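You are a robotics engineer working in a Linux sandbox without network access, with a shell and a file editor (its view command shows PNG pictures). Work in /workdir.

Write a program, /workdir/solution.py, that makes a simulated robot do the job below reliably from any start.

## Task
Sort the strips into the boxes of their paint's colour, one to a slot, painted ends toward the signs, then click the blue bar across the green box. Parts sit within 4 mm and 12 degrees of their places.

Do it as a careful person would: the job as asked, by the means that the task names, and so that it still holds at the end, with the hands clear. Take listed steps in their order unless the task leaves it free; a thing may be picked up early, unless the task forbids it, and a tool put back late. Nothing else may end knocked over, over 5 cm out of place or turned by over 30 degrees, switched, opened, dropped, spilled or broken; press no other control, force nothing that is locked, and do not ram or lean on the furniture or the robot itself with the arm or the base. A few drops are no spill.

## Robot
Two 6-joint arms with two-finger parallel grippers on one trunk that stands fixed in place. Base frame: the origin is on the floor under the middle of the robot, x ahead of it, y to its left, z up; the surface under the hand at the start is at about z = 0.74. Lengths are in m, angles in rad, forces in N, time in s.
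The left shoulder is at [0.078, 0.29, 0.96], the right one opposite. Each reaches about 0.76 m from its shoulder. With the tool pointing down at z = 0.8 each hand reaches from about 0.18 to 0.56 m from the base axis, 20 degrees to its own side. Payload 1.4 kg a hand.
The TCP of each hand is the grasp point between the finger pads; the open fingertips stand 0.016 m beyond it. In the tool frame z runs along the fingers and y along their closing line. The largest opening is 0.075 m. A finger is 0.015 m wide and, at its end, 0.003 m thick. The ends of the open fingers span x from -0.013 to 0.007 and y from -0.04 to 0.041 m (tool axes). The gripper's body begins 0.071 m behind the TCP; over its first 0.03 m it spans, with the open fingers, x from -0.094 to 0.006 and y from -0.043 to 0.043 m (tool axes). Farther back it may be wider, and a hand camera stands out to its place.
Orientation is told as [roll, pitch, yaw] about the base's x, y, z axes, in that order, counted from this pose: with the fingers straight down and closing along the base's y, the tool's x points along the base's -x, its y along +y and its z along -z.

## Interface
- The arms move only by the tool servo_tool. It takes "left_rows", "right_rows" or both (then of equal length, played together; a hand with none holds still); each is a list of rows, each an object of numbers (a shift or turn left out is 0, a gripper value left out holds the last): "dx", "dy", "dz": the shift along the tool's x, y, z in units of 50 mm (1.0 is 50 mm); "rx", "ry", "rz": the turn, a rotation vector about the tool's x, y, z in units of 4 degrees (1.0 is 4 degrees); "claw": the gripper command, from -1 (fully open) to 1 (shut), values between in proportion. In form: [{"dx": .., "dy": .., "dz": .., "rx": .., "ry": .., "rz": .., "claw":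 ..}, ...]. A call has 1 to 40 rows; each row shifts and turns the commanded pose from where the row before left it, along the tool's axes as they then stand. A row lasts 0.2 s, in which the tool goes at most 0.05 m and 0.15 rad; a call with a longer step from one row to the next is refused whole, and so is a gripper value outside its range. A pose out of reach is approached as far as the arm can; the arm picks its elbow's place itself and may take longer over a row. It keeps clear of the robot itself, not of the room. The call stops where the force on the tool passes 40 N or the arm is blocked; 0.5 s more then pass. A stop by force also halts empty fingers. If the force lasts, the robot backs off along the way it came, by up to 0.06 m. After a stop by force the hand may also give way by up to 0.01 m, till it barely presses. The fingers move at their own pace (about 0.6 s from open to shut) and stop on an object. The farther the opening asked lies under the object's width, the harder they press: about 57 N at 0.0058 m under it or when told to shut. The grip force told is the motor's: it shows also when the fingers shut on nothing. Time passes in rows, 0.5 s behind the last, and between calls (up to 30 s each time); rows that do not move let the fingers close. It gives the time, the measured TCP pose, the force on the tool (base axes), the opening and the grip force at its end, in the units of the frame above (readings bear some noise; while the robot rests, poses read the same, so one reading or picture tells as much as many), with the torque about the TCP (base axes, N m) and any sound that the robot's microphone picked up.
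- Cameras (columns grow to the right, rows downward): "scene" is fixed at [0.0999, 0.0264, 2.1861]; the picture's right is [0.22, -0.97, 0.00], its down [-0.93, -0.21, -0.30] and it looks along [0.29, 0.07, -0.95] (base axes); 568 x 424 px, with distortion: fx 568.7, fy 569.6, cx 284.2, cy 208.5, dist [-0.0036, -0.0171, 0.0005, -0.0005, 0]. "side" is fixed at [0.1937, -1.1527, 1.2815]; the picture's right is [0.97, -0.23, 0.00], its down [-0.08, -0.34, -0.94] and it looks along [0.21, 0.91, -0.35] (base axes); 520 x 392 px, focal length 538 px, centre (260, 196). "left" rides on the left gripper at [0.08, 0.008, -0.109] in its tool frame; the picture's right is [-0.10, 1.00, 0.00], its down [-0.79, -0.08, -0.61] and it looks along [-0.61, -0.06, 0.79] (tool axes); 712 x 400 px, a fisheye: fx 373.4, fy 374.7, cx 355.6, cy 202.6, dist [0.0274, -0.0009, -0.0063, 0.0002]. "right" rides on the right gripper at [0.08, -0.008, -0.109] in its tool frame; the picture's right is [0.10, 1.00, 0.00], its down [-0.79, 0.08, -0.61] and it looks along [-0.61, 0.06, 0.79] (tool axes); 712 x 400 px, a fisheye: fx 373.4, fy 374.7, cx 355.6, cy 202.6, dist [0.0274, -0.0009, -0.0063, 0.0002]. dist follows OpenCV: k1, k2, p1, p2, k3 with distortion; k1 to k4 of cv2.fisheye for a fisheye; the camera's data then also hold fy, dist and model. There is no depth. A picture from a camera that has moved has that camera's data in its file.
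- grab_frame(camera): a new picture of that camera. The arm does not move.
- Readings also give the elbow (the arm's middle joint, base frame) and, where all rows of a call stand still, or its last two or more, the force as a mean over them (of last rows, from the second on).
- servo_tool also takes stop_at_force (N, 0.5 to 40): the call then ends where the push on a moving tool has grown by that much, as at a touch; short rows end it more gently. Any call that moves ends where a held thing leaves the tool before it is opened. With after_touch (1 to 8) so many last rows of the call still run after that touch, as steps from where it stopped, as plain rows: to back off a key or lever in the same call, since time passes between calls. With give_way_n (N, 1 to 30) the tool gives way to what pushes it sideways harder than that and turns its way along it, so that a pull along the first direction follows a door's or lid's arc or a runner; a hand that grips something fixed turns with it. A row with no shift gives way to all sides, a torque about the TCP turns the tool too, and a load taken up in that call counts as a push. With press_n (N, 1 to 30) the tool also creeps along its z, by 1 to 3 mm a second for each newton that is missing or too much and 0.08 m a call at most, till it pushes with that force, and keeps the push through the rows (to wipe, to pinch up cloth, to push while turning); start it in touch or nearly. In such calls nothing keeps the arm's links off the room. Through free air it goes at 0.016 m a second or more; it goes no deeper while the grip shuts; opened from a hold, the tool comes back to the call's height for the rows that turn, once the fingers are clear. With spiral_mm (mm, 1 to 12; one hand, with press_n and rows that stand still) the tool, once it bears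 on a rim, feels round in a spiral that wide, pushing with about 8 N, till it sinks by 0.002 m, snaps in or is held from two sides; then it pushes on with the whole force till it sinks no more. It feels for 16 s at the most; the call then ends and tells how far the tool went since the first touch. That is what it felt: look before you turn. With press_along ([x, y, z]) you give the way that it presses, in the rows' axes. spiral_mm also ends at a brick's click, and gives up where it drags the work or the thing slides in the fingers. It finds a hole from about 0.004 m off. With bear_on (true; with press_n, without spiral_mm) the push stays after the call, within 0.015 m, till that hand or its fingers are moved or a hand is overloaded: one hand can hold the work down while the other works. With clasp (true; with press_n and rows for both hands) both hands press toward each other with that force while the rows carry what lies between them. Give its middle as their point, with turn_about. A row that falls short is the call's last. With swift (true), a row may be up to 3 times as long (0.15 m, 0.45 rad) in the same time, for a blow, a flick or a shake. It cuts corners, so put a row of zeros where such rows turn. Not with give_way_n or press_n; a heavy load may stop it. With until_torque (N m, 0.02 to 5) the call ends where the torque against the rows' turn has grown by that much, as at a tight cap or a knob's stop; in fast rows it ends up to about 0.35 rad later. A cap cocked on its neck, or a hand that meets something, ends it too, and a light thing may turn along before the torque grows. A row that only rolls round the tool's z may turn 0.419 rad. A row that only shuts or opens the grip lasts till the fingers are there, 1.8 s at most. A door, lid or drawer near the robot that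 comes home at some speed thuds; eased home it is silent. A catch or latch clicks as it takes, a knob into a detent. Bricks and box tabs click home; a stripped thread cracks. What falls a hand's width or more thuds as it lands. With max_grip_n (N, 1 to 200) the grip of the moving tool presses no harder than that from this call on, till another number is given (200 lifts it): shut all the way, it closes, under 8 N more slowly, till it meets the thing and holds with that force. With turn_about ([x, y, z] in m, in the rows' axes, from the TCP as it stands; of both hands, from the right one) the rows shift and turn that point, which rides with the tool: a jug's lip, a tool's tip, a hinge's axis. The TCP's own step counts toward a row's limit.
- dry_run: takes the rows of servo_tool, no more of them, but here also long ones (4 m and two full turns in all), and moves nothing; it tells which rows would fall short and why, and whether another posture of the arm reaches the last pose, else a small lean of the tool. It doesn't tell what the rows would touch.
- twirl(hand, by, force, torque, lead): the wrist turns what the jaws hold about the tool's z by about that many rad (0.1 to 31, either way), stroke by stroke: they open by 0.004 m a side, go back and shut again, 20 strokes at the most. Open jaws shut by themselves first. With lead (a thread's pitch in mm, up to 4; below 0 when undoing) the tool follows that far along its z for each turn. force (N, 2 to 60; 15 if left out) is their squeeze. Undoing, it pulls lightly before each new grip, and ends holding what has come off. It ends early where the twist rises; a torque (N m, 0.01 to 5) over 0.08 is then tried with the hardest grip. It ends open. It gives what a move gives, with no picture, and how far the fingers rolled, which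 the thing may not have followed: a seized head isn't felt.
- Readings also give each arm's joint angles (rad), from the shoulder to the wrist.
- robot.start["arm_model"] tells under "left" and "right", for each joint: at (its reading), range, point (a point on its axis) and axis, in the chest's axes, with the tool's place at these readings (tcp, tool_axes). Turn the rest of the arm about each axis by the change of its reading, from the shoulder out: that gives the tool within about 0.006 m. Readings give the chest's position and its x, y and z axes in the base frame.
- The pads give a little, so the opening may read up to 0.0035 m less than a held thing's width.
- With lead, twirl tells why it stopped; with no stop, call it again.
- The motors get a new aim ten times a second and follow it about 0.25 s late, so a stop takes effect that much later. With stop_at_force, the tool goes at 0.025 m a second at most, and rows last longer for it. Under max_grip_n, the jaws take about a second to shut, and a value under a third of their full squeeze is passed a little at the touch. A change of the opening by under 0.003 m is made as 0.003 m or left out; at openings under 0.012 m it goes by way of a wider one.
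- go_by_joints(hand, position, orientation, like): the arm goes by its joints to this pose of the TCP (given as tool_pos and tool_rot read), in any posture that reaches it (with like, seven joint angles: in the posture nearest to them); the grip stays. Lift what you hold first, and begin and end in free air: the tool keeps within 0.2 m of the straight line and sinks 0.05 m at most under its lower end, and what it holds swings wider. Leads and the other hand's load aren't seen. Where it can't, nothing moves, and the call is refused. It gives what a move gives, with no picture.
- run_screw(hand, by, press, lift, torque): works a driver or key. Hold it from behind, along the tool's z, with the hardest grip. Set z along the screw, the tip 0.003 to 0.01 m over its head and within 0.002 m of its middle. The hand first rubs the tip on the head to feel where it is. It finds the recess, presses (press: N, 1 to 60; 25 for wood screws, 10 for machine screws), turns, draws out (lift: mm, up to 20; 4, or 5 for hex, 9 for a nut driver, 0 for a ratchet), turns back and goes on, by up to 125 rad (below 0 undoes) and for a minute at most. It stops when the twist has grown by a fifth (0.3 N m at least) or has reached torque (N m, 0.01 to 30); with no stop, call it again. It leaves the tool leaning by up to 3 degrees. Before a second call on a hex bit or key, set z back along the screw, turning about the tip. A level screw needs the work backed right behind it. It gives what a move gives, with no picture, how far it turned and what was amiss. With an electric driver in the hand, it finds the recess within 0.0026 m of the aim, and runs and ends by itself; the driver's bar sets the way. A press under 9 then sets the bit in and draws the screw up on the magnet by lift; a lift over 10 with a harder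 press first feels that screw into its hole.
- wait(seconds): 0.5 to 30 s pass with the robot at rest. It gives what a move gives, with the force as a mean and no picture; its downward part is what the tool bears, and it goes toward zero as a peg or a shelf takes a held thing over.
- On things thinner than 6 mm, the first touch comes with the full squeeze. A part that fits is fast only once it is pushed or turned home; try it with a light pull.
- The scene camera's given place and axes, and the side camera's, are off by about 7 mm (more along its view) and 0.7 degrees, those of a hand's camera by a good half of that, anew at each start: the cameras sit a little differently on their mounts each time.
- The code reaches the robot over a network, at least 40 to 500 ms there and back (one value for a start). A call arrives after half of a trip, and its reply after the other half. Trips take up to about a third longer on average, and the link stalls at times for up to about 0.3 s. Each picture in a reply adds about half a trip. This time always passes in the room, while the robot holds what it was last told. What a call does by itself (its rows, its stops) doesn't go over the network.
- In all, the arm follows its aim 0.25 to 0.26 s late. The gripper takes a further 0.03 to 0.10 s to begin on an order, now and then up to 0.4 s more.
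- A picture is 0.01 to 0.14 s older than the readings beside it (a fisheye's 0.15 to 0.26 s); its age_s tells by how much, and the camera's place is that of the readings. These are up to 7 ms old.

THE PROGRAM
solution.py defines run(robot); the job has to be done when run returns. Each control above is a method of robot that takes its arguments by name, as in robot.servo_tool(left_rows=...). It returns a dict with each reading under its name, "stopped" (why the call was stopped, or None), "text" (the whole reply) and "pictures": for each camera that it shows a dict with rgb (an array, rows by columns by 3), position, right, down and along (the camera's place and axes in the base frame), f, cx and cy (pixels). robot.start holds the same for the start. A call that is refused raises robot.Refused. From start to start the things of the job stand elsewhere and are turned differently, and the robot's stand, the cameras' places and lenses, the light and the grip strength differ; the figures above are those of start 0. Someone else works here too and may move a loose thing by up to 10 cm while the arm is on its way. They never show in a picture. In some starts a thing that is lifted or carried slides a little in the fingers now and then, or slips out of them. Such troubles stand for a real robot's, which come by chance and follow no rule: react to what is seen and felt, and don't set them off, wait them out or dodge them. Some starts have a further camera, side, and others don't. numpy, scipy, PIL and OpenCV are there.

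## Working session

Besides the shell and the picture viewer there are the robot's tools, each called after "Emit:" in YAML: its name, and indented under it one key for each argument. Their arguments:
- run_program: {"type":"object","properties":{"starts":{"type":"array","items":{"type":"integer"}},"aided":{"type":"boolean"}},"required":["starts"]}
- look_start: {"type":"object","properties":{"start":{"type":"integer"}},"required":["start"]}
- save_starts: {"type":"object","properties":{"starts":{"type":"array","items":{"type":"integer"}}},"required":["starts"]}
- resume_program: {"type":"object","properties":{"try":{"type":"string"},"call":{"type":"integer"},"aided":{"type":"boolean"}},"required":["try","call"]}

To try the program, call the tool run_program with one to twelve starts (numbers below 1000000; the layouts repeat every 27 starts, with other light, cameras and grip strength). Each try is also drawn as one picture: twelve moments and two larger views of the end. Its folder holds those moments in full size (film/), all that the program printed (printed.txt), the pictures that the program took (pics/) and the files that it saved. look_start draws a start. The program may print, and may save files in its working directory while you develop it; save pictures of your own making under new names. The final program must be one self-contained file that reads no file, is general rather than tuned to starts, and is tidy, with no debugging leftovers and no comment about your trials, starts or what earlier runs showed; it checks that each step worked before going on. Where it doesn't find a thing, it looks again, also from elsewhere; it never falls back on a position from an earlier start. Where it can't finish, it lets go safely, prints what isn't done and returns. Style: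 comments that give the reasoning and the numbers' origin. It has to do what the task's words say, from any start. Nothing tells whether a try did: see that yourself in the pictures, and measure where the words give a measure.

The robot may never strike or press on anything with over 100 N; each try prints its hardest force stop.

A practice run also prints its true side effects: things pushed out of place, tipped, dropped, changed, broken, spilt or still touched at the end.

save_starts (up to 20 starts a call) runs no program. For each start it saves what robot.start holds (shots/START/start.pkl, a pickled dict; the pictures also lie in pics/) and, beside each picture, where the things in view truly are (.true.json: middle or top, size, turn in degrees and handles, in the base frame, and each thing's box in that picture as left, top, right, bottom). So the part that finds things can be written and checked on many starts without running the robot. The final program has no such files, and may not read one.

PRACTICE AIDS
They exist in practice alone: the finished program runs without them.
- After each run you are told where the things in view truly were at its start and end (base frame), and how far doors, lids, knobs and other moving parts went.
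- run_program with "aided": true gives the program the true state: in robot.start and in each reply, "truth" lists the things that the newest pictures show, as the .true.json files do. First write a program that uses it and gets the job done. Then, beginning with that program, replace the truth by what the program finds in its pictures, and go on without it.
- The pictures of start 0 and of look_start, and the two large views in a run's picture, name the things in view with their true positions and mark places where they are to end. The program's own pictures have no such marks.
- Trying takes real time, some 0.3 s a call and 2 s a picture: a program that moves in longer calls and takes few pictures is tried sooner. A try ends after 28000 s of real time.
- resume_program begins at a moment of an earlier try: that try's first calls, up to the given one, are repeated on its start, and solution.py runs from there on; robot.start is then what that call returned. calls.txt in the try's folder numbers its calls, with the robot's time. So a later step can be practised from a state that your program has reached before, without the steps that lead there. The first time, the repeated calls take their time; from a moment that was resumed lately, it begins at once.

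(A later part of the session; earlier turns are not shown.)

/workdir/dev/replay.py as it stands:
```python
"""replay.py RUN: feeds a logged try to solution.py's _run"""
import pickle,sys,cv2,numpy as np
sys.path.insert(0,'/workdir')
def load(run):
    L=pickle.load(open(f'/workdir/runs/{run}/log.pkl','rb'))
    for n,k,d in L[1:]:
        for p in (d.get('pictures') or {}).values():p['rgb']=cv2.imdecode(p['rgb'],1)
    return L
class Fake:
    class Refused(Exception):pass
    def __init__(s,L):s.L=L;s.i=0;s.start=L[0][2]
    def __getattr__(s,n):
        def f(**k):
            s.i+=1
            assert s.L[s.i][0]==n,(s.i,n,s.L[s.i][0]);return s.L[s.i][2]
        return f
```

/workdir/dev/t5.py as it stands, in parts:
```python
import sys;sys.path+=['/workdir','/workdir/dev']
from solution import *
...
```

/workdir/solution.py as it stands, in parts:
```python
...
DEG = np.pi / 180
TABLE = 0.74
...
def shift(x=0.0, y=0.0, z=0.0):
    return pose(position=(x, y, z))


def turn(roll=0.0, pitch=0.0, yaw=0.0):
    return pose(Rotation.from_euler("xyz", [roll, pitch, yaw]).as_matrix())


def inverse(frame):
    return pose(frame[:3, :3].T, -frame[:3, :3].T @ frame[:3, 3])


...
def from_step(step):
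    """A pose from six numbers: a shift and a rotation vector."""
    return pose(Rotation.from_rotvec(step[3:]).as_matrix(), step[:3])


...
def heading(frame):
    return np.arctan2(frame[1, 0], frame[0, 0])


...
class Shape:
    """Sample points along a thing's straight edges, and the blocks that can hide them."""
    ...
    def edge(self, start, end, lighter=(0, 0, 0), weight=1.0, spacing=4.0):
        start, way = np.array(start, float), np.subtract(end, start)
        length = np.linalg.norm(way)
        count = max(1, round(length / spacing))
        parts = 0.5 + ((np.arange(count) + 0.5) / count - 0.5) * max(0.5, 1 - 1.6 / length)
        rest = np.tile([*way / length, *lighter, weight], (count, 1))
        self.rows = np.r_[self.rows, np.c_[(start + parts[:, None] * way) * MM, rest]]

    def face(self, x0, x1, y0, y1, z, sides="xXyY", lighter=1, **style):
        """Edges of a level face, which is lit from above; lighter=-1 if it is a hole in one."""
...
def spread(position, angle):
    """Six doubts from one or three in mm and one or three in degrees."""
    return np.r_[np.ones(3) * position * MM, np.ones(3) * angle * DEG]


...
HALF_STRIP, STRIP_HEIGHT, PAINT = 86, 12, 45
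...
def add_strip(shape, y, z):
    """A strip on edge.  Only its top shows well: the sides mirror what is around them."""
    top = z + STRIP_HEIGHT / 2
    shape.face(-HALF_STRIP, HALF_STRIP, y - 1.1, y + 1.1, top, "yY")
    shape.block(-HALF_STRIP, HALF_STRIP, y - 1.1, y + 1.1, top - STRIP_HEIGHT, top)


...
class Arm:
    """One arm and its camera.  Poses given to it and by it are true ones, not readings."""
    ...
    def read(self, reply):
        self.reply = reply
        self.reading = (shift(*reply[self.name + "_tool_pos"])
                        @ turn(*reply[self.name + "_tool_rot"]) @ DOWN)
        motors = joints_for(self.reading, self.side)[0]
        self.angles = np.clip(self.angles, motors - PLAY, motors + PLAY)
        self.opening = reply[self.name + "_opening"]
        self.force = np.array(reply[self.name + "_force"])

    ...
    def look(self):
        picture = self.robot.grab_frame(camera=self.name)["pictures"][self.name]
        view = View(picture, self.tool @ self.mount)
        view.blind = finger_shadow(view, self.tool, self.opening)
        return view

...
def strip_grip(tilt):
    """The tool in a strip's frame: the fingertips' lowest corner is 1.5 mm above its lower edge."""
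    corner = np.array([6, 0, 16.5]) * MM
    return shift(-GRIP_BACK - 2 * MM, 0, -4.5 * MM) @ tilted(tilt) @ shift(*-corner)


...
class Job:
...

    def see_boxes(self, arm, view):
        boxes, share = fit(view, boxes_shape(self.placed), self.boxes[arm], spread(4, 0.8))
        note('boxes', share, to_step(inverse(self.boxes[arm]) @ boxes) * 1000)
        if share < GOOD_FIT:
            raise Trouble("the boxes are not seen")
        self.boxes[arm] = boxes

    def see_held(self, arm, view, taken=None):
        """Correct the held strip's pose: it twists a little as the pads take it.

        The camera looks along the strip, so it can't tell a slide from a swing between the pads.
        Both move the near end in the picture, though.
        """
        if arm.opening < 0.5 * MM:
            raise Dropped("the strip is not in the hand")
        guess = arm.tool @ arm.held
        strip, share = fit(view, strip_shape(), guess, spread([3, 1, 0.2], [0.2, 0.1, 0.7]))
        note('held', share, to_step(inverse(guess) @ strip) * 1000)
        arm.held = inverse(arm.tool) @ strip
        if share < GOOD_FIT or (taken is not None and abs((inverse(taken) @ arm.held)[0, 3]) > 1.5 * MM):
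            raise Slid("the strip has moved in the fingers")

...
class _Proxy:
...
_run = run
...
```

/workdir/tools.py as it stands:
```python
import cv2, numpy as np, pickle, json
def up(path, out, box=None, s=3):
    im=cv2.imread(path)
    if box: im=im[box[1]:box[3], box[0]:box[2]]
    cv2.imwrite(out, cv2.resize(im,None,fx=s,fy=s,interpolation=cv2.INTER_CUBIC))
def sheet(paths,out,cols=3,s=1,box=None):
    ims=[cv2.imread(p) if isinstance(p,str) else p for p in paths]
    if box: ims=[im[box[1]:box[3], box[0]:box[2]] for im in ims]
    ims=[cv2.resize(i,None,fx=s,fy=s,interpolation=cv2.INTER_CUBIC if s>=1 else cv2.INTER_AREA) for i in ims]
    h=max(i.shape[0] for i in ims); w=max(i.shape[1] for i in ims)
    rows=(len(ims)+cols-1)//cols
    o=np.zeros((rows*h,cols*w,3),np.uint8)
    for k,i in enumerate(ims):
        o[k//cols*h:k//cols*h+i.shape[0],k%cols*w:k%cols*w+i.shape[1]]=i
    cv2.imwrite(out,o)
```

View /workdir/v/b.png

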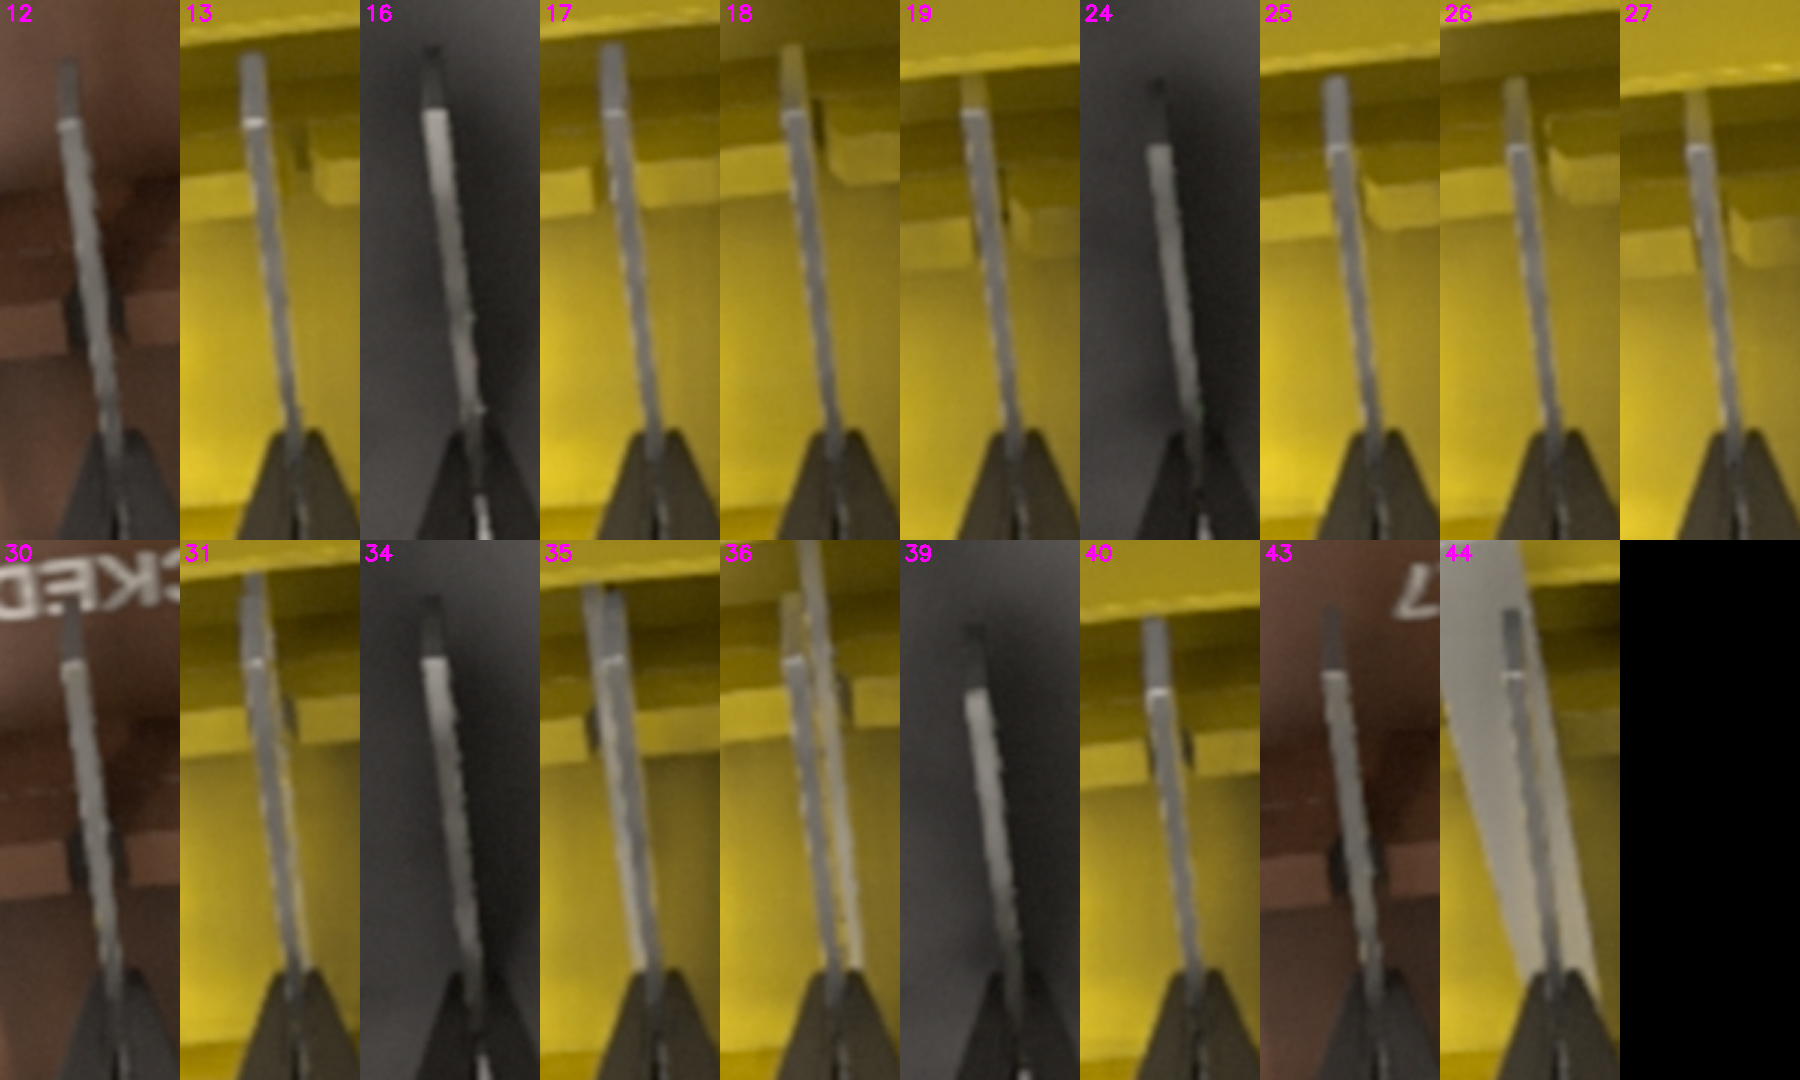

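View /workdir/v/a.png

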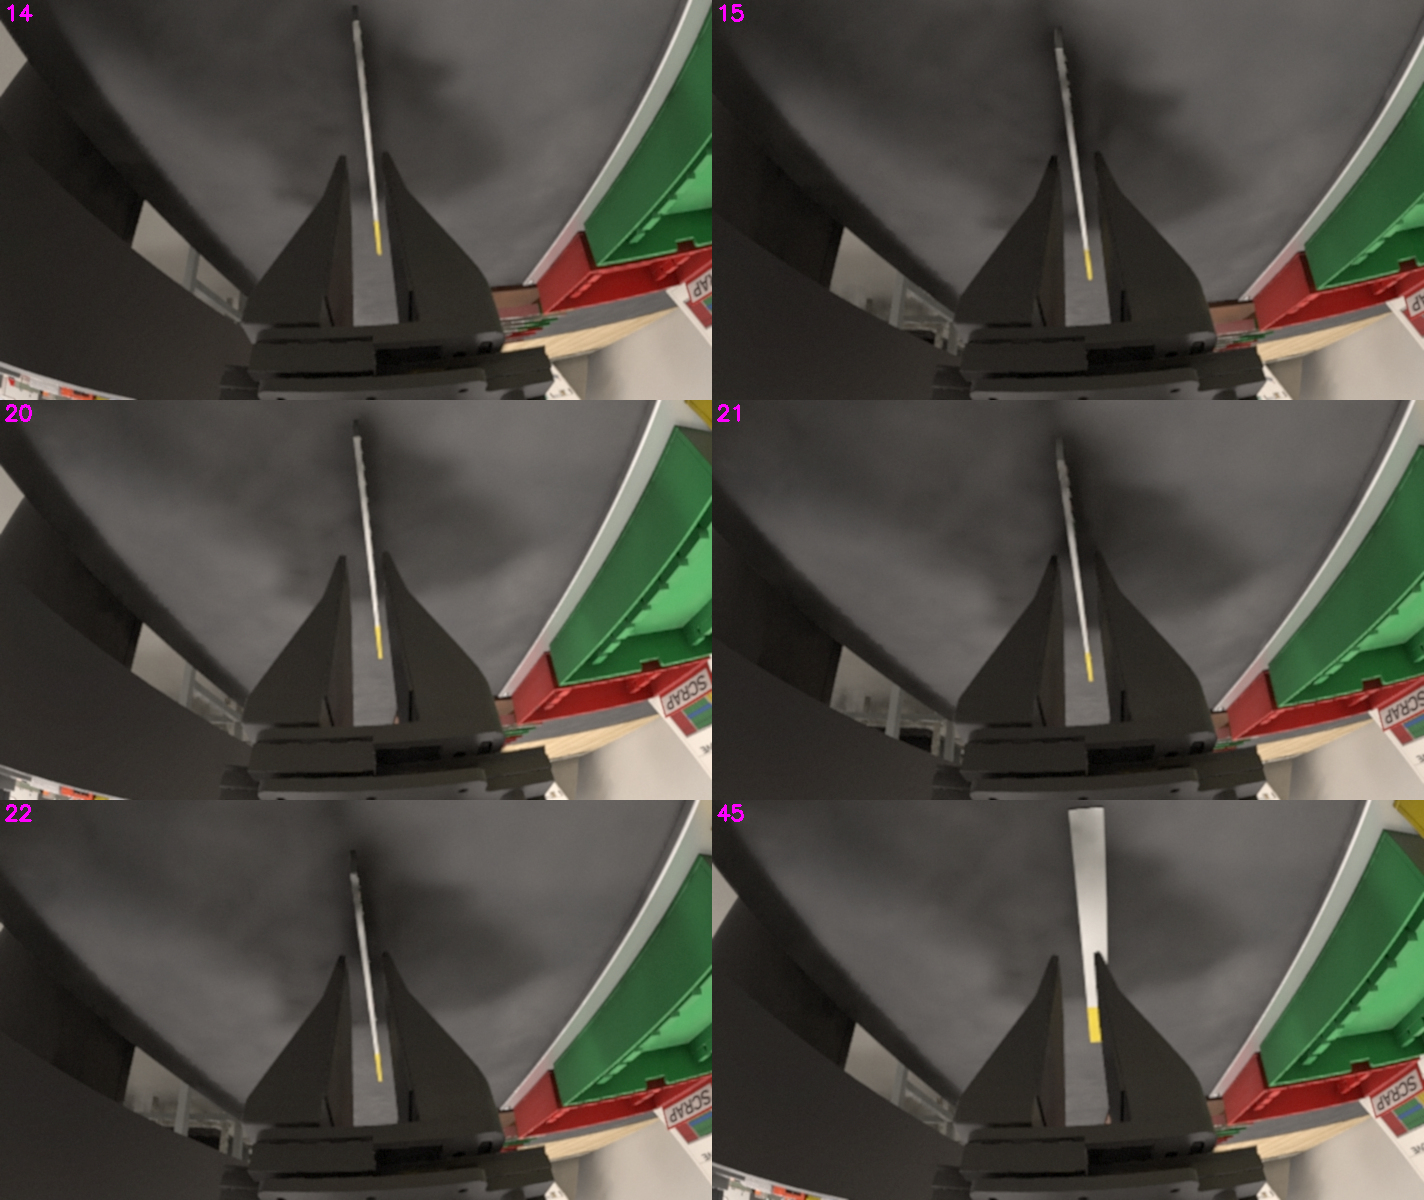

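```bash
cd /workdir && cat > dev/t6.py <<'E'
import sys;sys.path+=['/workdir','/workdir/dev']
from replay import *
from solution import *
from tools import sheet
# columns: for each picture with a held strip, the band along the strip's near end
rows=[]
for run in sys.argv[1:]:
    L=load(run);k=0;last=L[0][2];ims=[]
    for n,kw,d in L[1:]:
        if n!='grab_frame': last=d;continue
        k+=1;c=kw['camera']
        if c=='scene' or not .0005<last[c+'_opening']<.003: continue
        im=d['pictures'][c]['rgb'].astype(np.float32)
        w=cv2.GaussianBlur(im.min(2),(0,0),1.2)
        x=330+np.argmax(w[75:100,330:390].mean(0)-.5*(w[75:100,322:382]+w[75:100,338:398]).mean(0))
        x+= -3 if c=='left' else 3
        t=im[10:90,x-9:x+9][...,::-1]
        t=cv2.resize((255*(t/255)**.75).astype(np.uint8),None,fx=2,fy=2,interpolation=cv2.INTER_CUBIC);cv2.putText(t,str(k),(0,155),0,.4,(255,0,255),1);ims.append(t)
    rows+=ims
sheet(rows,'/workdir/v/a.png',44,1)
E
python dev/t6.py 008_start1 007_start0 007_start2 007_start5
```

```text
(no output)
```

View /workdir/v/a.png

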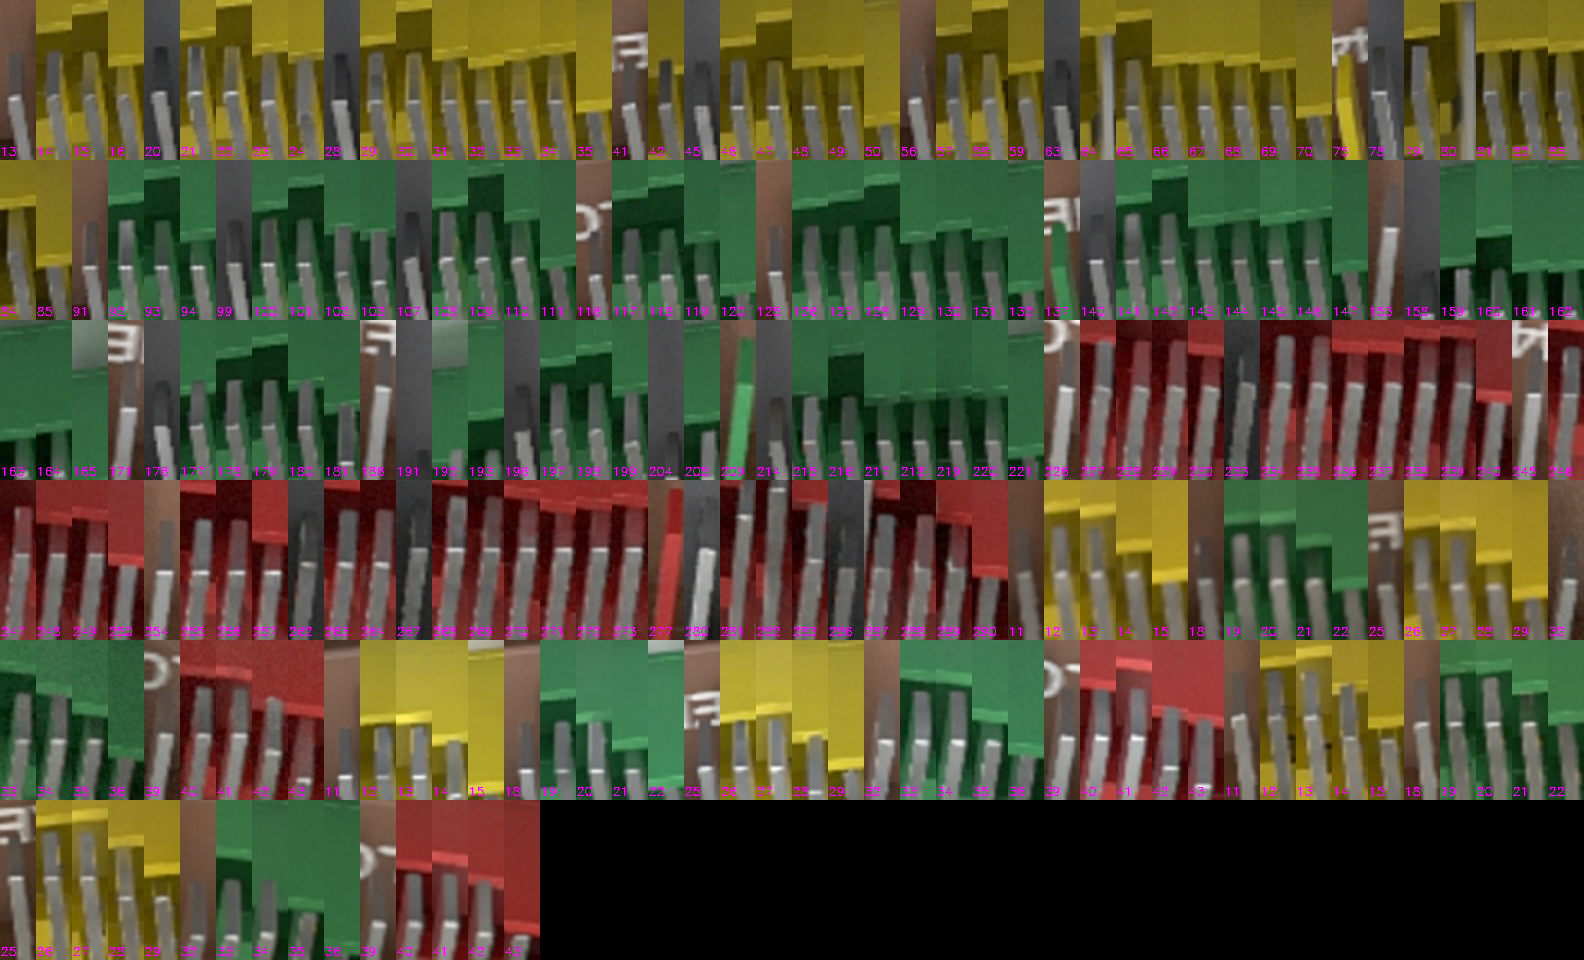

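```bash
cd /workdir && cut -c1-130 runs/008_start1/notes.txt | awk '/^\[(9|1[7-9]|2[0-4]|9[5-9]|10[0-3]|12[1-9]|13[0-3]|17[3-9]|18[0-2]) /' | grep -v "down\|held"
```

```text
[9 44] rack seen 0.99
[9 44] YGgYGyYG [ 0.  0.  0.  0.  0.  0.  0.  0. 13. 13. 24. 24. 24. 24. 13. 12.]
[9 44] joints [ 24.84  18.48 -27.21  27.77 -15.86  21.9   34.27   7.19 -20.07 -26.37 -68.7  -46.1   -0.05  26.01  16.26] 0.74
[9 44] ===== left yellow True 196.0 left 20.0
[17 94] standing 0.95 [  6.25   0.06   0.26  -0.02 -18.77  13.08]
[18 104] standing 0.92 [  6.41   0.53  -0.21   0.03 -23.63  16.48]
[18 104] at strip [2.15 1.25 2.06 2.15 0.9  2.18]
[19 108] standing 0.92 [  6.25   0.34  -1.3    0.04 -25.34  18.17]
[19 108] at strip [0.9  0.2  1.26 0.9  0.26 0.97]
[21 118] boxes 0.84 [-0.71 -2.55  0.97 -0.25 -0.7  -4.53]
[22 121] boxes 0.84 [-0.26  1.8  -0.92 -0.43  2.36  2.37]
[22 121] steer 1.5 39 [ 0.62  0.03 -0.17  0.61  0.65 -0.05] [-2.9  0.6  0.6]
[23 126] boxes 0.85 [ 0.5   0.78 -1.29  0.52  0.5   1.49]
[23 126] steer -1 29 [ 1.47 -1.19  1.6   1.49 -2.02  1.49] [-3.3 -0.7  7.6]
[24 135] boxes 0.85 [ 0.08  0.62  0.43  1.29 -1.46  1.55]
[24 135] SLID
[24 137] free place [342.62 -60.33] -90.0 0.82
[24 153] relaxed -1.37 [-1.8  1.5  0.7]
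[95 636] standing 0.89 [ -3.74   0.56   3.96  -0.25 -12.51   3.29]
[96 642] standing 0.77 [-6.77  0.85  3.56 -0.15 -9.13  1.73]
[96 642] at strip [3.34 0.3  0.7  3.34 0.38 1.12]
[97 645] standing 0.94 [ 4.34  0.34 -0.28 -0.33 -8.96  4.25]
[97 645] at strip [-11.11   0.96   4.22 -11.11   0.83   4.4 ]
[98 649] standing 0.94 [  6.73   0.95  -1.94  -0.37 -27.46   6.55]
[98 649] at strip [-2.42 -0.35  3.21 -2.44 -0.49  1.04]
[100 659] boxes 0.84 [-0.89 -0.72 -0.35 -2.39  2.07 -2.9 ]
[101 662] boxes 0.84 [ 0.46  0.56 -0.    0.74 -1.06  1.65]
[101 662] steer 1.5 39 [-0.81  0.01  0.42 -0.8  -0.11  0.29] [-3.7  1.   0.1]
[102 666] boxes 0.84 [-0.02 -0.13 -0.65  0.96  0.75  0.07]
[102 666] steer -1 29 [0.62 0.69 1.12 0.62 1.03 0.93] [-3.7  0.   7.5]
[103 668] boxes 0.84 [-0.49 -0.69 -0.24 -2.08  0.21 -1.08]
[103 668] SLID
[103 670] free place [342.32 -33.99] -90.0 0.82
[103 688] relaxed -1.0 [-1.8  2.4  0.7]
[121 790] boxes 0.87 [ 0.5  -1.17  0.9   1.14 -0.54 -4.28]
[121 790] ===== left green True 33.0 left 20.0
[122 794] rack 0.95 [ 0.45 -3.69  0.34 -3.69  0.61 -4.36]
[123 802] rack 0.92 [-0.2   2.53 -0.02  2.   -1.    5.75]
[123 802] at strip [-0.69 -1.97 -0.09 -0.69 -2.46 -0.27]
[124 804] rack 0.93 [ 0.28 -0.09  0.13 -0.07  0.16  0.26]
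[124 804] at strip [-1.04  0.6  -0.27 -1.04  0.72 -0.59]
[126 813] boxes 0.88 [ 0.23  2.78 -0.53 -2.46  2.59  6.34]
[127 820] boxes 0.87 [ 0.61 -1.78  0.74  0.89 -4.61 -3.08]
[127 820] steer 1.5 39 [-1.42  1.4  -1.43 -1.38  2.17 -2.27] [ 0.6 -1.4  0.4]
[128 823] boxes 0.87 [-0.93  0.17 -0.42  0.56  2.23 -0.33]
[128 823] steer 1.5 39 [ 0.51 -0.19  0.58  0.48 -0.33  1.14] [ 4.5 -1.  -1.6]
[129 826] boxes 0.87 [ 0.36 -1.15  1.32 -1.16 -2.71 -1.95]
[129 826] steer -1 29 [ 1.19  0.95 -0.49  1.19  1.39 -0.51] [ 3.8 -1.5 -1.7]
[130 831] boxes 0.87 [-0.4   0.76 -1.53  0.35  1.62  1.88]
[130 831] steer -1 29 [-0.16 -0.57  2.58 -0.16 -1.15  2.7 ] [-3.6  1.1 -0.1]
[131 833] boxes 0.88 [-0.2   0.01  0.22  0.85  1.98 -0.59]
[131 833] steer -1 29 [ 0.17 -0.14  0.49  0.14 -0.06  0.97] [0.5 0.1 0.6]
[131 836] in [0.78 0.17 0.37 0.7  0.5  1.5 ] [ 0.6 -0.5  1.2]
[132 838] boxes 0.86 [-0.26  0.45 -0.4  -0.58 -1.12  1.49]
[132 838] SLID at seat
[132 838] seat [ 1.4  -0.1   0.59  1.4   0.2   0.43] [-3.9  0.2  0.5]
[133 845] boxes 0.88 [-0.   -1.54  0.5   0.97  0.52 -3.6 ]
[133 845] ===== left green False 11.0 left 20.0
[173 1193] standing 0.69 [-0.6  -7.24 -4.22 -0.31  7.82 -0.55]
[173 1193] at strip [4.16 2.06 3.88 4.15 2.44 2.83]
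[174 1202] standing 0.83 [ 5.98 -8.84 -5.3  -0.39  2.32 -4.05]
[174 1202] at strip [-3.42  1.82  3.3  -3.42  2.19  3.65]
[175 1210] standing 0.83 [  5.72 -10.22  -8.99  -0.53  10.27  -5.63]
[175 1210] at strip [-3.83  1.77  4.34 -3.83  2.15  4.14]
[177 1220] boxes 0.88 [ 0.71 -0.13 -1.44 -2.02  0.22 -2.76]
[178 1228] boxes 0.88 [ 0.81  0.24  1.56  0.68 -4.49  3.06]
[178 1228] steer 1.5 39 [-1.52 -0.61 -1.45 -1.47 -1.04 -2.11] [ 2.5 -0.4 -0.1]
[179 1233] boxes 0.88 [ 0.1   0.16  0.1   1.06 -1.12  0.31]
[179 1233] steer 1.5 39 [ 0.59 -0.02 -1.01  0.59 -0.18 -1.  ] [ 4.  -2.1 -0.4]
[180 1237] boxes 0.88 [-1.23  0.21 -1.36  1.48  4.89 -0.21]
[180 1237] steer -1 29 [0.58 0.47 0.93 0.53 0.44 1.68] [ 1.1 -0.6  3.1]
[180 1240] in [ 1.45 -0.18  3.9   1.38 -0.18  4.92] [-3.5  2.5  7.8]
[181 1242] boxes 0.87 [-1.03 -0.9  -1.02 -2.27 -0.31 -1.11]
[181 1242] SLID at seat
[181 1242] seat [ 4.66 -0.61  7.36  4.64  0.54  7.45] [-2.1  2.4  9.2]
[182 1249] boxes 0.9 [ 1.5  -0.37  2.    1.37 -1.51 -0.05]
[182 1249] ===== right green True -33.0 left 20.0
```

```bash
cd /workdir && cp solution.py runs/008_start0/sol.py && cat > dev/cap.py <<'E'
"""cap.py RUN...: replays and stores the inputs of each fit (fits.pkl)"""
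import sys;sys.path+=['/workdir','/workdir/dev']
from replay import *
import solution as S, pickle, inspect
of=S.fit
for run in sys.argv[1:]:
    L=load(run);S._Proxy.npic=0;out=[]
    def fit(view,shape,guess,doubt):
        r=of(view,shape,guess,doubt);fr=inspect.currentframe().f_back
        name=fr.f_code.co_name
        if name in('see','see_held','see_boxes'):
            arm=fr.f_locals.get('arm') if name!='see' else fr.f_back.f_locals['arm']
            out.append(dict(k=S._Proxy.npic,name=name,cam=view.camera,tool=arm.tool,opening=arm.opening,guess=guess,res=r,first=fr.f_locals.get('first'),side=arm.side,taken=fr.f_locals.get('taken')))
        return r
    S.fit=fit
    try:S._run(S._Proxy(Fake(L)))
    except Exception as x:print(run,repr(x))
    pickle.dump(out,open(f'/workdir/runs/{run}/fits.pkl','wb'));print(len(out),out[-1]['k'])
E
time python dev/cap.py 008_start0 008_start1
```

```text
008_start0 AssertionError((52, 'servo_tool', 'grab_frame'))
4 14
008_start1 AssertionError((42, 'grab_frame', 'servo_tool'))
7 16
real	0m31.783s
user	0m52.577s
sys	0m0.991s
```

```bash
cd /workdir && cat > dev/har.py <<'E'
"""pictures of a logged try with calibrated arms"""
import sys,re;sys.path+=['/workdir','/workdir/dev']
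from replay import *
import solution as S
from solution import *
def notes(run):
    N={}
    for l in open(f'/workdir/runs/{run}/notes.txt'):
        m=re.match(r'\[(\d+) \d+\] (.*)',l)
        if m:N.setdefault(int(m[1]),[]).append(m[2])
    return N
def nums(s):return np.array([float(x) for x in re.findall(r'-?\d+\.?\d*(?:e-?\d+)?',s)])
class One:
    def __init__(s,d):s.d=d
    def grab_frame(s,**k):return s.d
def pictures(run):
    L=load(run);N=notes(run);f=Fake(L);arms={n:Arm(f,n) for n in('left','right')}
    for l in sum(N.values(),[]):
        if l.startswith('mount'):
            a=arms[l.split()[1]];a.mount=inverse(from_step(nums(l)[1:7]/1000))@a.mount
        if l.startswith('joints'):
            v=nums(l)/1000;arms['left'].offsets=v[:6];arms['right'].offsets=v[6:12]
    k=0
    for n,kw,d in L[1:]:
        if n=='grab_frame':
            k+=1
            if kw['camera'] in arms:
                a=arms[kw['camera']];a.robot=One(d);yield k,a,a.look,N.get(k,[]),d
        else:
            for a in arms.values():
                if a.name+'_rows' in kw:
                    if kw[a.name+'_rows'][0].get('claw',1)<.5 and a.opening<.003:a.released=a.tool
                    a.read(d)
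E
cat > dev/t7.py <<'E'
from har import *
np.set_printoptions(precision=1,suppress=True,linewidth=200)
def shape1():
    shape=Shape();add_strip(shape,0,0);border=HALF_STRIP-PAINT
    shape.face(-HALF_STRIP,HALF_STRIP,-1.1,1.1,6,"xX",weight=4,spacing=.5)
    shape.edge((border,-1.1,6),(border,1.1,6),weight=4,spacing=.5)
    return shape
for run in sys.argv[1:]:
  prev=None
  for k,a,look,N,d in pictures(run):
    if N and N[0].startswith('standing'):
        v=look();t=a.tool;tilt=np.arccos(-t[2,2])
        g=t@inverse(strip_grip(tilt));g=shift(g[0,3],g[1,3],TABLE+.006)@turn(yaw=heading(g))
        r,sh=fit(v,shape1(),g,spread([7,5,1.5],[.1,.5,2]))
        tr=[x for x in d['truth'] if abs(x['middle'][2]-.746)<.002] if d.get('truth') else []
        print(k,a.name,'%.2f'%sh,'pos',r[:3,3]*1000,'pitch %.1f'%(-r[2,0]*1000),'yaw %.1f'%(heading(r)/DEG),'| old',nums(N[0])[[0,1,3,5]],'| truth',[np.array(x['middle'])*1000 for x in tr])
E
cd dev; python t7.py 008_start0 008_start1
```

```text
Traceback (most recent call last):
  File "/workdir/dev/t7.py", line 15, in <module>
    tr=[x for x in d['truth'] if abs(x['middle'][2]-.746)<.002] if d.get('truth') else []
                                     ~^^^^^^^^^^
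KeyError: 'middle'
```

```bash
cd /workdir/dev; python - <<'E'
from replay import *
L=load('008_start0')
P=[d for n,k,d in L[1:] if d.get('pictures')]
for x in P[14]['truth']:print(x)
print(L[30][2]['text']); print([k for k in L[30][2]])
E
```

```text
{'name': 'yellow-tipped strip', 'centre': [0.27, 0.025, 0.746], 'size': [0.002, 0.172, 0.012], 'yaw': 179.0, 'tilt': 0, 'foot_top_z': [0.74, 0.752]}
{'name': 'green-tipped strip', 'centre': [0.493, 0.465, 0.766], 'size': [0.002, 0.172, 0.012], 'yaw': -108.0, 'tilt': 0, 'foot_top_z': [0.76, 0.772]}
{'name': 'green-tipped strip', 'centre': [0.487, 0.444, 0.766], 'size': [0.002, 0.172, 0.012], 'yaw': 72.0, 'tilt': 0, 'foot_top_z': [0.76, 0.772]}
{'name': 'yellow-tipped strip', 'centre': [0.48, 0.423, 0.766], 'size': [0.002, 0.172, 0.012], 'yaw': -108.0, 'tilt': 0, 'foot_top_z': [0.76, 0.772]}
{'name': 'green-tipped strip', 'centre': [0.473, 0.402, 0.766], 'size': [0.002, 0.172, 0.012], 'yaw': -108.0, 'tilt': 0, 'foot_top_z': [0.76, 0.772]}
{'name': 'yellow-tipped strip', 'centre': [0.466, 0.381, 0.766], 'size': [0.002, 0.172, 0.012], 'yaw': 72.0, 'tilt': 0, 'foot_top_z': [0.76, 0.772]}
{'name': 'yellow-tipped strip', 'centre': [0.46, 0.36, 0.766], 'size': [0.002, 0.172, 0.012], 'yaw': -108.0, 'tilt': 0, 'foot_top_z': [0.76, 0.772]}
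{'name': 'green-tipped strip', 'centre': [0.453, 0.339, 0.766], 'size': [0.002, 0.172, 0.012], 'yaw': -108.0, 'tilt': 0, 'foot_top_z': [0.76, 0.772]}
{'name': 'green-tipped strip', 'centre': [0.389, -0.206, 0.766], 'size': [0.002, 0.172, 0.012], 'yaw': -96.0, 'tilt': 0, 'foot_top_z': [0.76, 0.772]}
{'name': 'red-tipped strip', 'centre': [0.386, -0.228, 0.766], 'size': [0.002, 0.172, 0.012], 'yaw': 84.0, 'tilt': 0, 'foot_top_z': [0.76, 0.772]}
{'name': 'green-tipped strip', 'centre': [0.384, -0.25, 0.766], 'size': [0.002, 0.172, 0.012], 'yaw': -96.0, 'tilt': 0, 'foot_top_z': [0.76, 0.772]}
{'name': 'green-tipped strip', 'centre': [0.382, -0.271, 0.766], 'size': [0.002, 0.172, 0.012], 'yaw': -96.0, 'tilt': 0, 'foot_top_z': [0.76, 0.772]}
{'name': 'red-tipped strip', 'centre': [0.38, -0.293, 0.766], 'size': [0.002, 0.172, 0.012], 'yaw': -96.0, 'tilt': 0, 'foot_top_z': [0.76, 0.772]}
{'name': 'red-tipped strip', 'centre': [0.378, -0.315, 0.766], 'size': [0.002, 0.172, 0.012], 'yaw': -96.0, 'tilt': 0, 'foot_top_z': [0.76, 0.772]}
{'name': 'green-tipped strip', 'centre': [0.376, -0.337, 0.766], 'size': [0.002, 0.172, 0.012], 'yaw': 84.0, 'tilt': 0, 'foot_top_z': [0.76, 0.772]}
{'name': 'red-tipped strip', 'centre': [0.373, -0.359, 0.766], 'size': [0.002, 0.172, 0.012], 'yaw': -96.0, 'tilt': 0, 'foot_top_z': [0.76, 0.772]}
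time: 51.3
left_tool_pos: [0.4712, 0.5046, 0.801]
left_tool_rot: [0.051, -0.408, -0.353]
left_force: [2.7, 2.1, -1.5]
left_moment: [0.0, -0.01, 0.0]
left_opening: 0.0009
left_grasp_force: 57.5
left_joint angles: [-0.49, 0.703, 0.0, 1.606, 0.515, 1.306, -0.789]
left_elbow: [0.2279, 0.39, 1.161]
right_tool_pos: [0.2498, -0.4603, 0.9805]
right_tool_rot: [0.007, -0.003, -0.005]
right_force: [-0.6, 1.2, 0.1]
right_moment: [-0.03, 0.0, -0.01]
right_opening: 0.0751
right_grasp_force: 0.0
right_joint angles: [-0.606, 0.044, 0.0, 1.777, 1.321, 1.564, -0.6]
right_elbow: [0.086, -0.318, 1.2241]
left joints allow a turn about the tool's z of: [1.222, -2.967]
chest position: [0.0, 0.0, 0.96]
chest axes: [[1.0, 0.0, 0.0], [0.0, 1.0, 0.0], [0.0, 0.0, 1.0]]
['stopped', 'text', 'time', 'left_tool_pos', 'left_tool_rot', 'left_force', 'left_moment', 'left_opening', 'left_grasp_force', 'left_joint angles', 'left_elbow', 'right_tool_pos', 'right_tool_rot', 'right_force', 'right_moment', 'right_opening', 'right_grasp_force', 'right_joint angles', 'right_elbow', "left joints allow a turn about the tool's z of", 'chest position', 'chest axes', 'truth', 'pictures']
```

```bash
cd /workdir/dev; sed -i "s/x\['middle'\]/x['centre']/g" t7.py; python t7.py 008_start0 008_start1 | cut -c1-170
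```

```text
14 left 0.90 pos [269.3  24.9 749.5] pitch -15.7 yaw -90.5 | old [ 0.9  3.4  0.1 -7.1] | truth [array([270.,  25., 746.])]
15 left 1.00 pos [268.7  21.5 746.2] pitch -18.0 yaw -90.5 | old [  1.   -0.3  -0.3 -11. ] | truth [array([270.,  25., 746.])]
20 left 0.71 pos [288.5  61.2 746.4] pitch -1.0 yaw -90.0 | old [  1.    5.4   0.9 -14.3] | truth [array([288.,  48., 746.])]
21 left 0.99 pos [288.   44.3 745.5] pitch -24.4 yaw -90.0 | old [  0.8  -1.1   2.4 -17.9] | truth [array([288.,  48., 746.])]
22 left 1.00 pos [288.6  44.5 745.9] pitch -20.7 yaw -90.0 | old [ 1.   4.6  0.9 -8.9] | truth [array([288.,  48., 746.])]
23 left 0.99 pos [287.9  45.6 746.4] pitch -19.8 yaw -90.0 | old [  1.    5.5  -0.1 -16.8] | truth [array([288.,  48., 746.])]
32 left 1.00 pos [269.8  20.6 747.2] pitch -19.3 yaw -90.5 | old [ 0.9  2.7 -0.3 -2. ] | truth [array([270.,  24., 746.])]
33 left 0.99 pos [269.2  19.3 746.4] pitch -20.4 yaw -90.6 | old [  0.9   0.8  -0.6 -13.3] | truth [array([270.,  24., 746.])]
37 left 1.00 pos [287.7  47.4 747.7] pitch -18.6 yaw -90.5 | old [  1.    2.1   2.1 -17.6] | truth [array([288.,  50., 746.])]
38 left 0.99 pos [287.4  47.4 746.3] pitch -16.1 yaw -90.5 | old [  1.    2.1   0.8 -16.1] | truth [array([288.,  50., 746.])]
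45 left 0.54 pos [288.1  64.8 745. ] pitch 3.9 yaw -90.4 | old [ 0.1 -2.8 -0.2 -0.3] | truth []
17 left 0.79 pos [342.7 -70.  742.2] pitch 9.3 yaw -89.4 | old [  0.9   6.2   0.3 -18.8] | truth [array([338., -66., 746.])]
18 left 0.80 pos [343.2 -69.6 743.6] pitch -0.1 yaw -89.3 | old [  0.9   6.4  -0.2 -23.6] | truth [array([338., -66., 746.])]
19 left 1.00 pos [343.5 -67.7 746.3] pitch -17.9 yaw -89.1 | old [  0.9   6.2  -1.3 -25.3] | truth [array([338., -66., 746.])]
25 left 0.76 pos [344.3 -69.5 745.5] pitch -5.0 yaw -90.3 | old [  1.   -2.1   2.  -16.8] | truth [array([339., -61., 746.])]
26 left 1.00 pos [344.  -63.6 746.4] pitch -22.7 yaw -90.3 | old [  0.9  -1.1   0.8 -24.6] | truth [array([339., -61., 746.])]
27 left 1.00 pos [344.3 -63.8 746. ] pitch -21.9 yaw -90.3 | old [  0.9  -1.2   0.5 -23.1] | truth [array([339., -61., 746.])]
43 left 1.00 pos [347.4 -34.7 746.5] pitch -22.5 yaw -89.8 | old [  0.9  -0.8   0.2 -12.1] | truth [array([342., -32., 746.])]
44 left 1.00 pos [347.4 -34.5 746.8] pitch -19.3 yaw -89.9 | old [  0.9   0.   -0.5 -18.2] | truth [array([342., -32., 746.])]
60 left 0.71 pos [343.1 -64.8 744.3] pitch 0.8 yaw -90.4 | old [  0.9   6.1  -0.9 -15.6] | truth [array([338., -70., 746.])]
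61 left 1.00 pos [343.4 -74.4 745.2] pitch -29.3 yaw -90.3 | old [  0.9   6.5  -2.4 -23. ] | truth [array([338., -70., 746.])]
62 left 1.00 pos [343.6 -74.5 746.5] pitch -22.7 yaw -90.3 | old [  0.9   7.3  -1.8 -21.5] | truth [array([338., -70., 746.])]
76 left 0.95 pos [325.6 445.4 745.2] pitch -11.9 yaw 120.1 | old [ 0.9 -1.2 -1.2 -2.6] | truth [array([328., 439., 746.])]
77 left 0.96 pos [324.9 447.4 743.3] pitch -24.1 yaw 120.1 | old [  0.9  -3.   -1.5 -12.2] | truth [array([328., 439., 746.])]
95 left 1.00 pos [346.3 -44.5 746.3] pitch -25.7 yaw -89.9 | old [  0.9  -3.7   4.  -12.5] | truth [array([341., -41., 746.])]
96 left 0.60 pos [346.  -22.9 743. ] pitch -0.5 yaw -90.0 | old [ 0.8 -6.8  3.6 -9.1] | truth [array([341., -41., 746.])]
97 left 0.97 pos [346.9 -33.4 751.8] pitch -1.1 yaw -90.0 | old [ 0.9  4.3 -0.3 -9. ] | truth [array([341., -41., 746.])]
98 left 1.00 pos [347.  -45.3 745.7] pitch -34.0 yaw -89.8 | old [  0.9   6.7  -1.9 -27.5] | truth [array([341., -41., 746.])]
104 left 0.70 pos [343.2 -31.7 744. ] pitch -0.5 yaw -90.1 | old [  1.    5.1   1.2 -18.7] | truth [array([338., -41., 746.])]
105 left 1.00 pos [344.3 -46.  746.4] pitch -27.1 yaw -90.1 | old [  0.9   6.9   1.  -25.9] | truth [array([338., -41., 746.])]
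106 left 0.99 pos [343.2 -45.1 745.8] pitch -23.6 yaw -90.1 | old [  0.9   5.7   0.6 -21.1] | truth [array([338., -41., 746.])]
138 left 1.00 pos [364.1 288.6 744.8] pitch -2.9 yaw 90.1 | old [ 0.9 -5.4  0.3 -3.8] | truth [array([363., 285., 746.])]
139 left 1.00 pos [363.8 289.1 743.4] pitch -12.4 yaw 89.9 | old [ 0.9 -5.5 -0.6 -9. ] | truth [array([363., 285., 746.])]
154 left 1.00 pos [ 360.5 -156.4  747.2] pitch -14.7 yaw -59.6 | old [ 0.7 -4.2 -1.2  0.4] | truth [array([ 352., -156.,  746.])]
155 left 1.00 pos [ 359.  -156.6  744.3] pitch -8.1 yaw -59.8 | old [ 0.9  4.1  0.2 -9. ] | truth [array([ 352., -156.,  746.])]
156 left 1.00 pos [ 358.7 -158.8  744.7] pitch -20.2 yaw -59.9 | old [ 0.9  7.6 -3.1 -4.6] | truth [array([ 352., -156.,  746.])]
157 left 1.00 pos [ 357.3 -158.9  741.9] pitch -16.8 yaw -60.0 | old [  0.9   4.7  -1.8 -14.7] | truth [array([ 352., -156.,  746.])]
172 left 1.00 pos [ 363.6 -157.5  746.2] pitch -23.6 yaw -59.5 | old [ 0.9  6.6 -1.7  3.2] | truth [array([ 354., -156.,  746.])]
173 left 1.00 pos [ 360.1 -157.8  745.6] pitch -16.4 yaw -59.8 | old [ 0.7 -0.6 -4.2  7.8] | truth [array([ 354., -156.,  746.])]
174 left 1.00 pos [ 357.9 -157.3  744.2] pitch -6.7 yaw -60.1 | old [ 0.8  6.  -5.3  2.3] | truth [array([ 354., -156.,  746.])]
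175 left 0.99 pos [ 356.4 -157.3  741.7] pitch -2.1 yaw -60.2 | old [ 0.8  5.7 -9.  10.3] | truth [array([ 354., -156.,  746.])]
187 left 0.67 pos [ 354.9 -151.6  745.4] pitch -0.9 yaw -59.8 | old [ 0.8 -7.8 -1.   3.3] | truth [array([ 351., -157.,  746.])]
188 left 0.88 pos [ 350.3 -146.2  751. ] pitch -2.6 yaw -60.0 | old [ 0.8 -2.4 -4.  16.1] | truth [array([ 351., -157.,  746.])]
189 left 0.89 pos [ 350.2 -149.5  749.9] pitch 3.5 yaw -60.2 | old [ 0.9  8.  -6.5 18.2] | truth [array([ 351., -157.,  746.])]
190 left 0.87 pos [ 349.1 -150.   745.9] pitch 4.4 yaw -60.2 | old [ 0.9  4.8 -6.9 13.6] | truth [array([ 351., -157.,  746.])]
194 left 0.64 pos [344.4   0.5 743.9] pitch -1.6 yaw -89.8 | old [  1.   -4.2   3.3 -14.7] | truth [array([339.,   0., 746.])]
195 left 0.95 pos [343.5 -12.4 741.4] pitch -29.1 yaw -89.8 | old [  0.9  -3.1   2.7 -19.5] | truth [array([339.,   0., 746.])]
200 left 0.65 pos [345.2 -66.6 744.8] pitch -3.2 yaw -89.5 | old [ 0.7 -4.6 -0.6 -0.9] | truth [array([340., -74., 746.])]
201 left 0.77 pos [344.8 -47.4 741.5] pitch 13.5 yaw -89.7 | old [  0.9   6.3   0.6 -21.4] | truth [array([340., -74., 746.])]
202 left 0.70 pos [343.6 -50.9 740.6] pitch 16.1 yaw -89.9 | old [  0.9   7.8   0.5 -25.1] | truth [array([340., -74., 746.])]
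203 left 0.58 pos [343.1 -56.  743.1] pitch 0.0 yaw -89.8 | old [  0.9   8.1  -0.3 -25.8] | truth [array([340., -74., 746.])]
210 left 0.73 pos [343.8 -15.5 743.5] pitch 0.5 yaw -90.2 | old [ 0.8  0.4  0.3 -3.1] | truth [array([337., -34., 746.])]
211 left 1.00 pos [342.3 -36.3 746.2] pitch -23.0 yaw -90.3 | old [ 0.8 10.1 -2.9 -8.1] | truth [array([337., -34., 746.])]
212 left 0.62 pos [340.5 -23.3 742.8] pitch -1.1 yaw -90.7 | old [  0.8  12.2  -4.8 -13.9] | truth [array([337., -34., 746.])]
213 left 0.70 pos [339.  -42.8 744.3] pitch -3.9 yaw -90.7 | old [  0.9  10.2  -3.4 -26.6] | truth [array([337., -34., 746.])]
231 right 1.00 pos [346.3   6.3 746.3] pitch -8.3 yaw 90.1 | old [ 1.   7.4  0.8 -9.8] | truth [array([339.,   0., 746.])]
232 right 1.00 pos [345.9   6.7 744.9] pitch -14.1 yaw 90.0 | old [  1.    7.4  -0.3 -13.2] | truth [array([339.,   0., 746.])]
258 right 1.00 pos [348.2  -0.5 746.8] pitch -12.3 yaw 90.1 | old [ 1.  -4.   0.6 -8.1] | truth [array([341.,  -5., 746.])]
259 right 1.00 pos [348.2   1.4 745.2] pitch -9.9 yaw 90.1 | old [ 1.  -1.3 -1.6 -9.5] | truth [array([341.,  -5., 746.])]
260 right 0.92 pos [347.7   4.9 743.4] pitch -15.0 yaw 90.2 | old [  1.   -0.   -2.6 -14.6] | truth [array([341.,  -5., 746.])]
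261 right 1.00 pos [348.5   2.6 745.1] pitch -13.2 yaw 90.1 | old [  1.    0.9  -2.5 -19.2] | truth [array([341.,  -5., 746.])]
265 right 1.00 pos [345.    8.  744.7] pitch -16.6 yaw 89.8 | old [ 1.   6.9  1.9 -8.5] | truth [array([338.,   0., 746.])]
266 right 1.00 pos [345.1   6.6 745. ] pitch -12.0 yaw 89.8 | old [  1.    6.7   1.2 -12.4] | truth [array([338.,   0., 746.])]
278 right 0.98 pos [ 360.4 -115.1  745.8] pitch -1.0 yaw -60.6 | old [ 1.  -1.   0.3 -4.1] | truth [array([ 352., -123.,  746.])]
279 right 1.00 pos [ 361.1 -117.3  744. ] pitch -9.1 yaw -60.6 | old [ 1.  -1.5  0.  -9.3] | truth [array([ 352., -123.,  746.])]
284 right 1.00 pos [346.5  -5.8 746.5] pitch -14.4 yaw 90.8 | old [  1.   -5.6   1.2 -11.6] | truth [array([338., -10., 746.])]
285 right 1.00 pos [346.2  -3.8 745.7] pitch -9.0 yaw 90.8 | old [  1.   -5.2   1.  -12.4] | truth [array([338., -10., 746.])]
```

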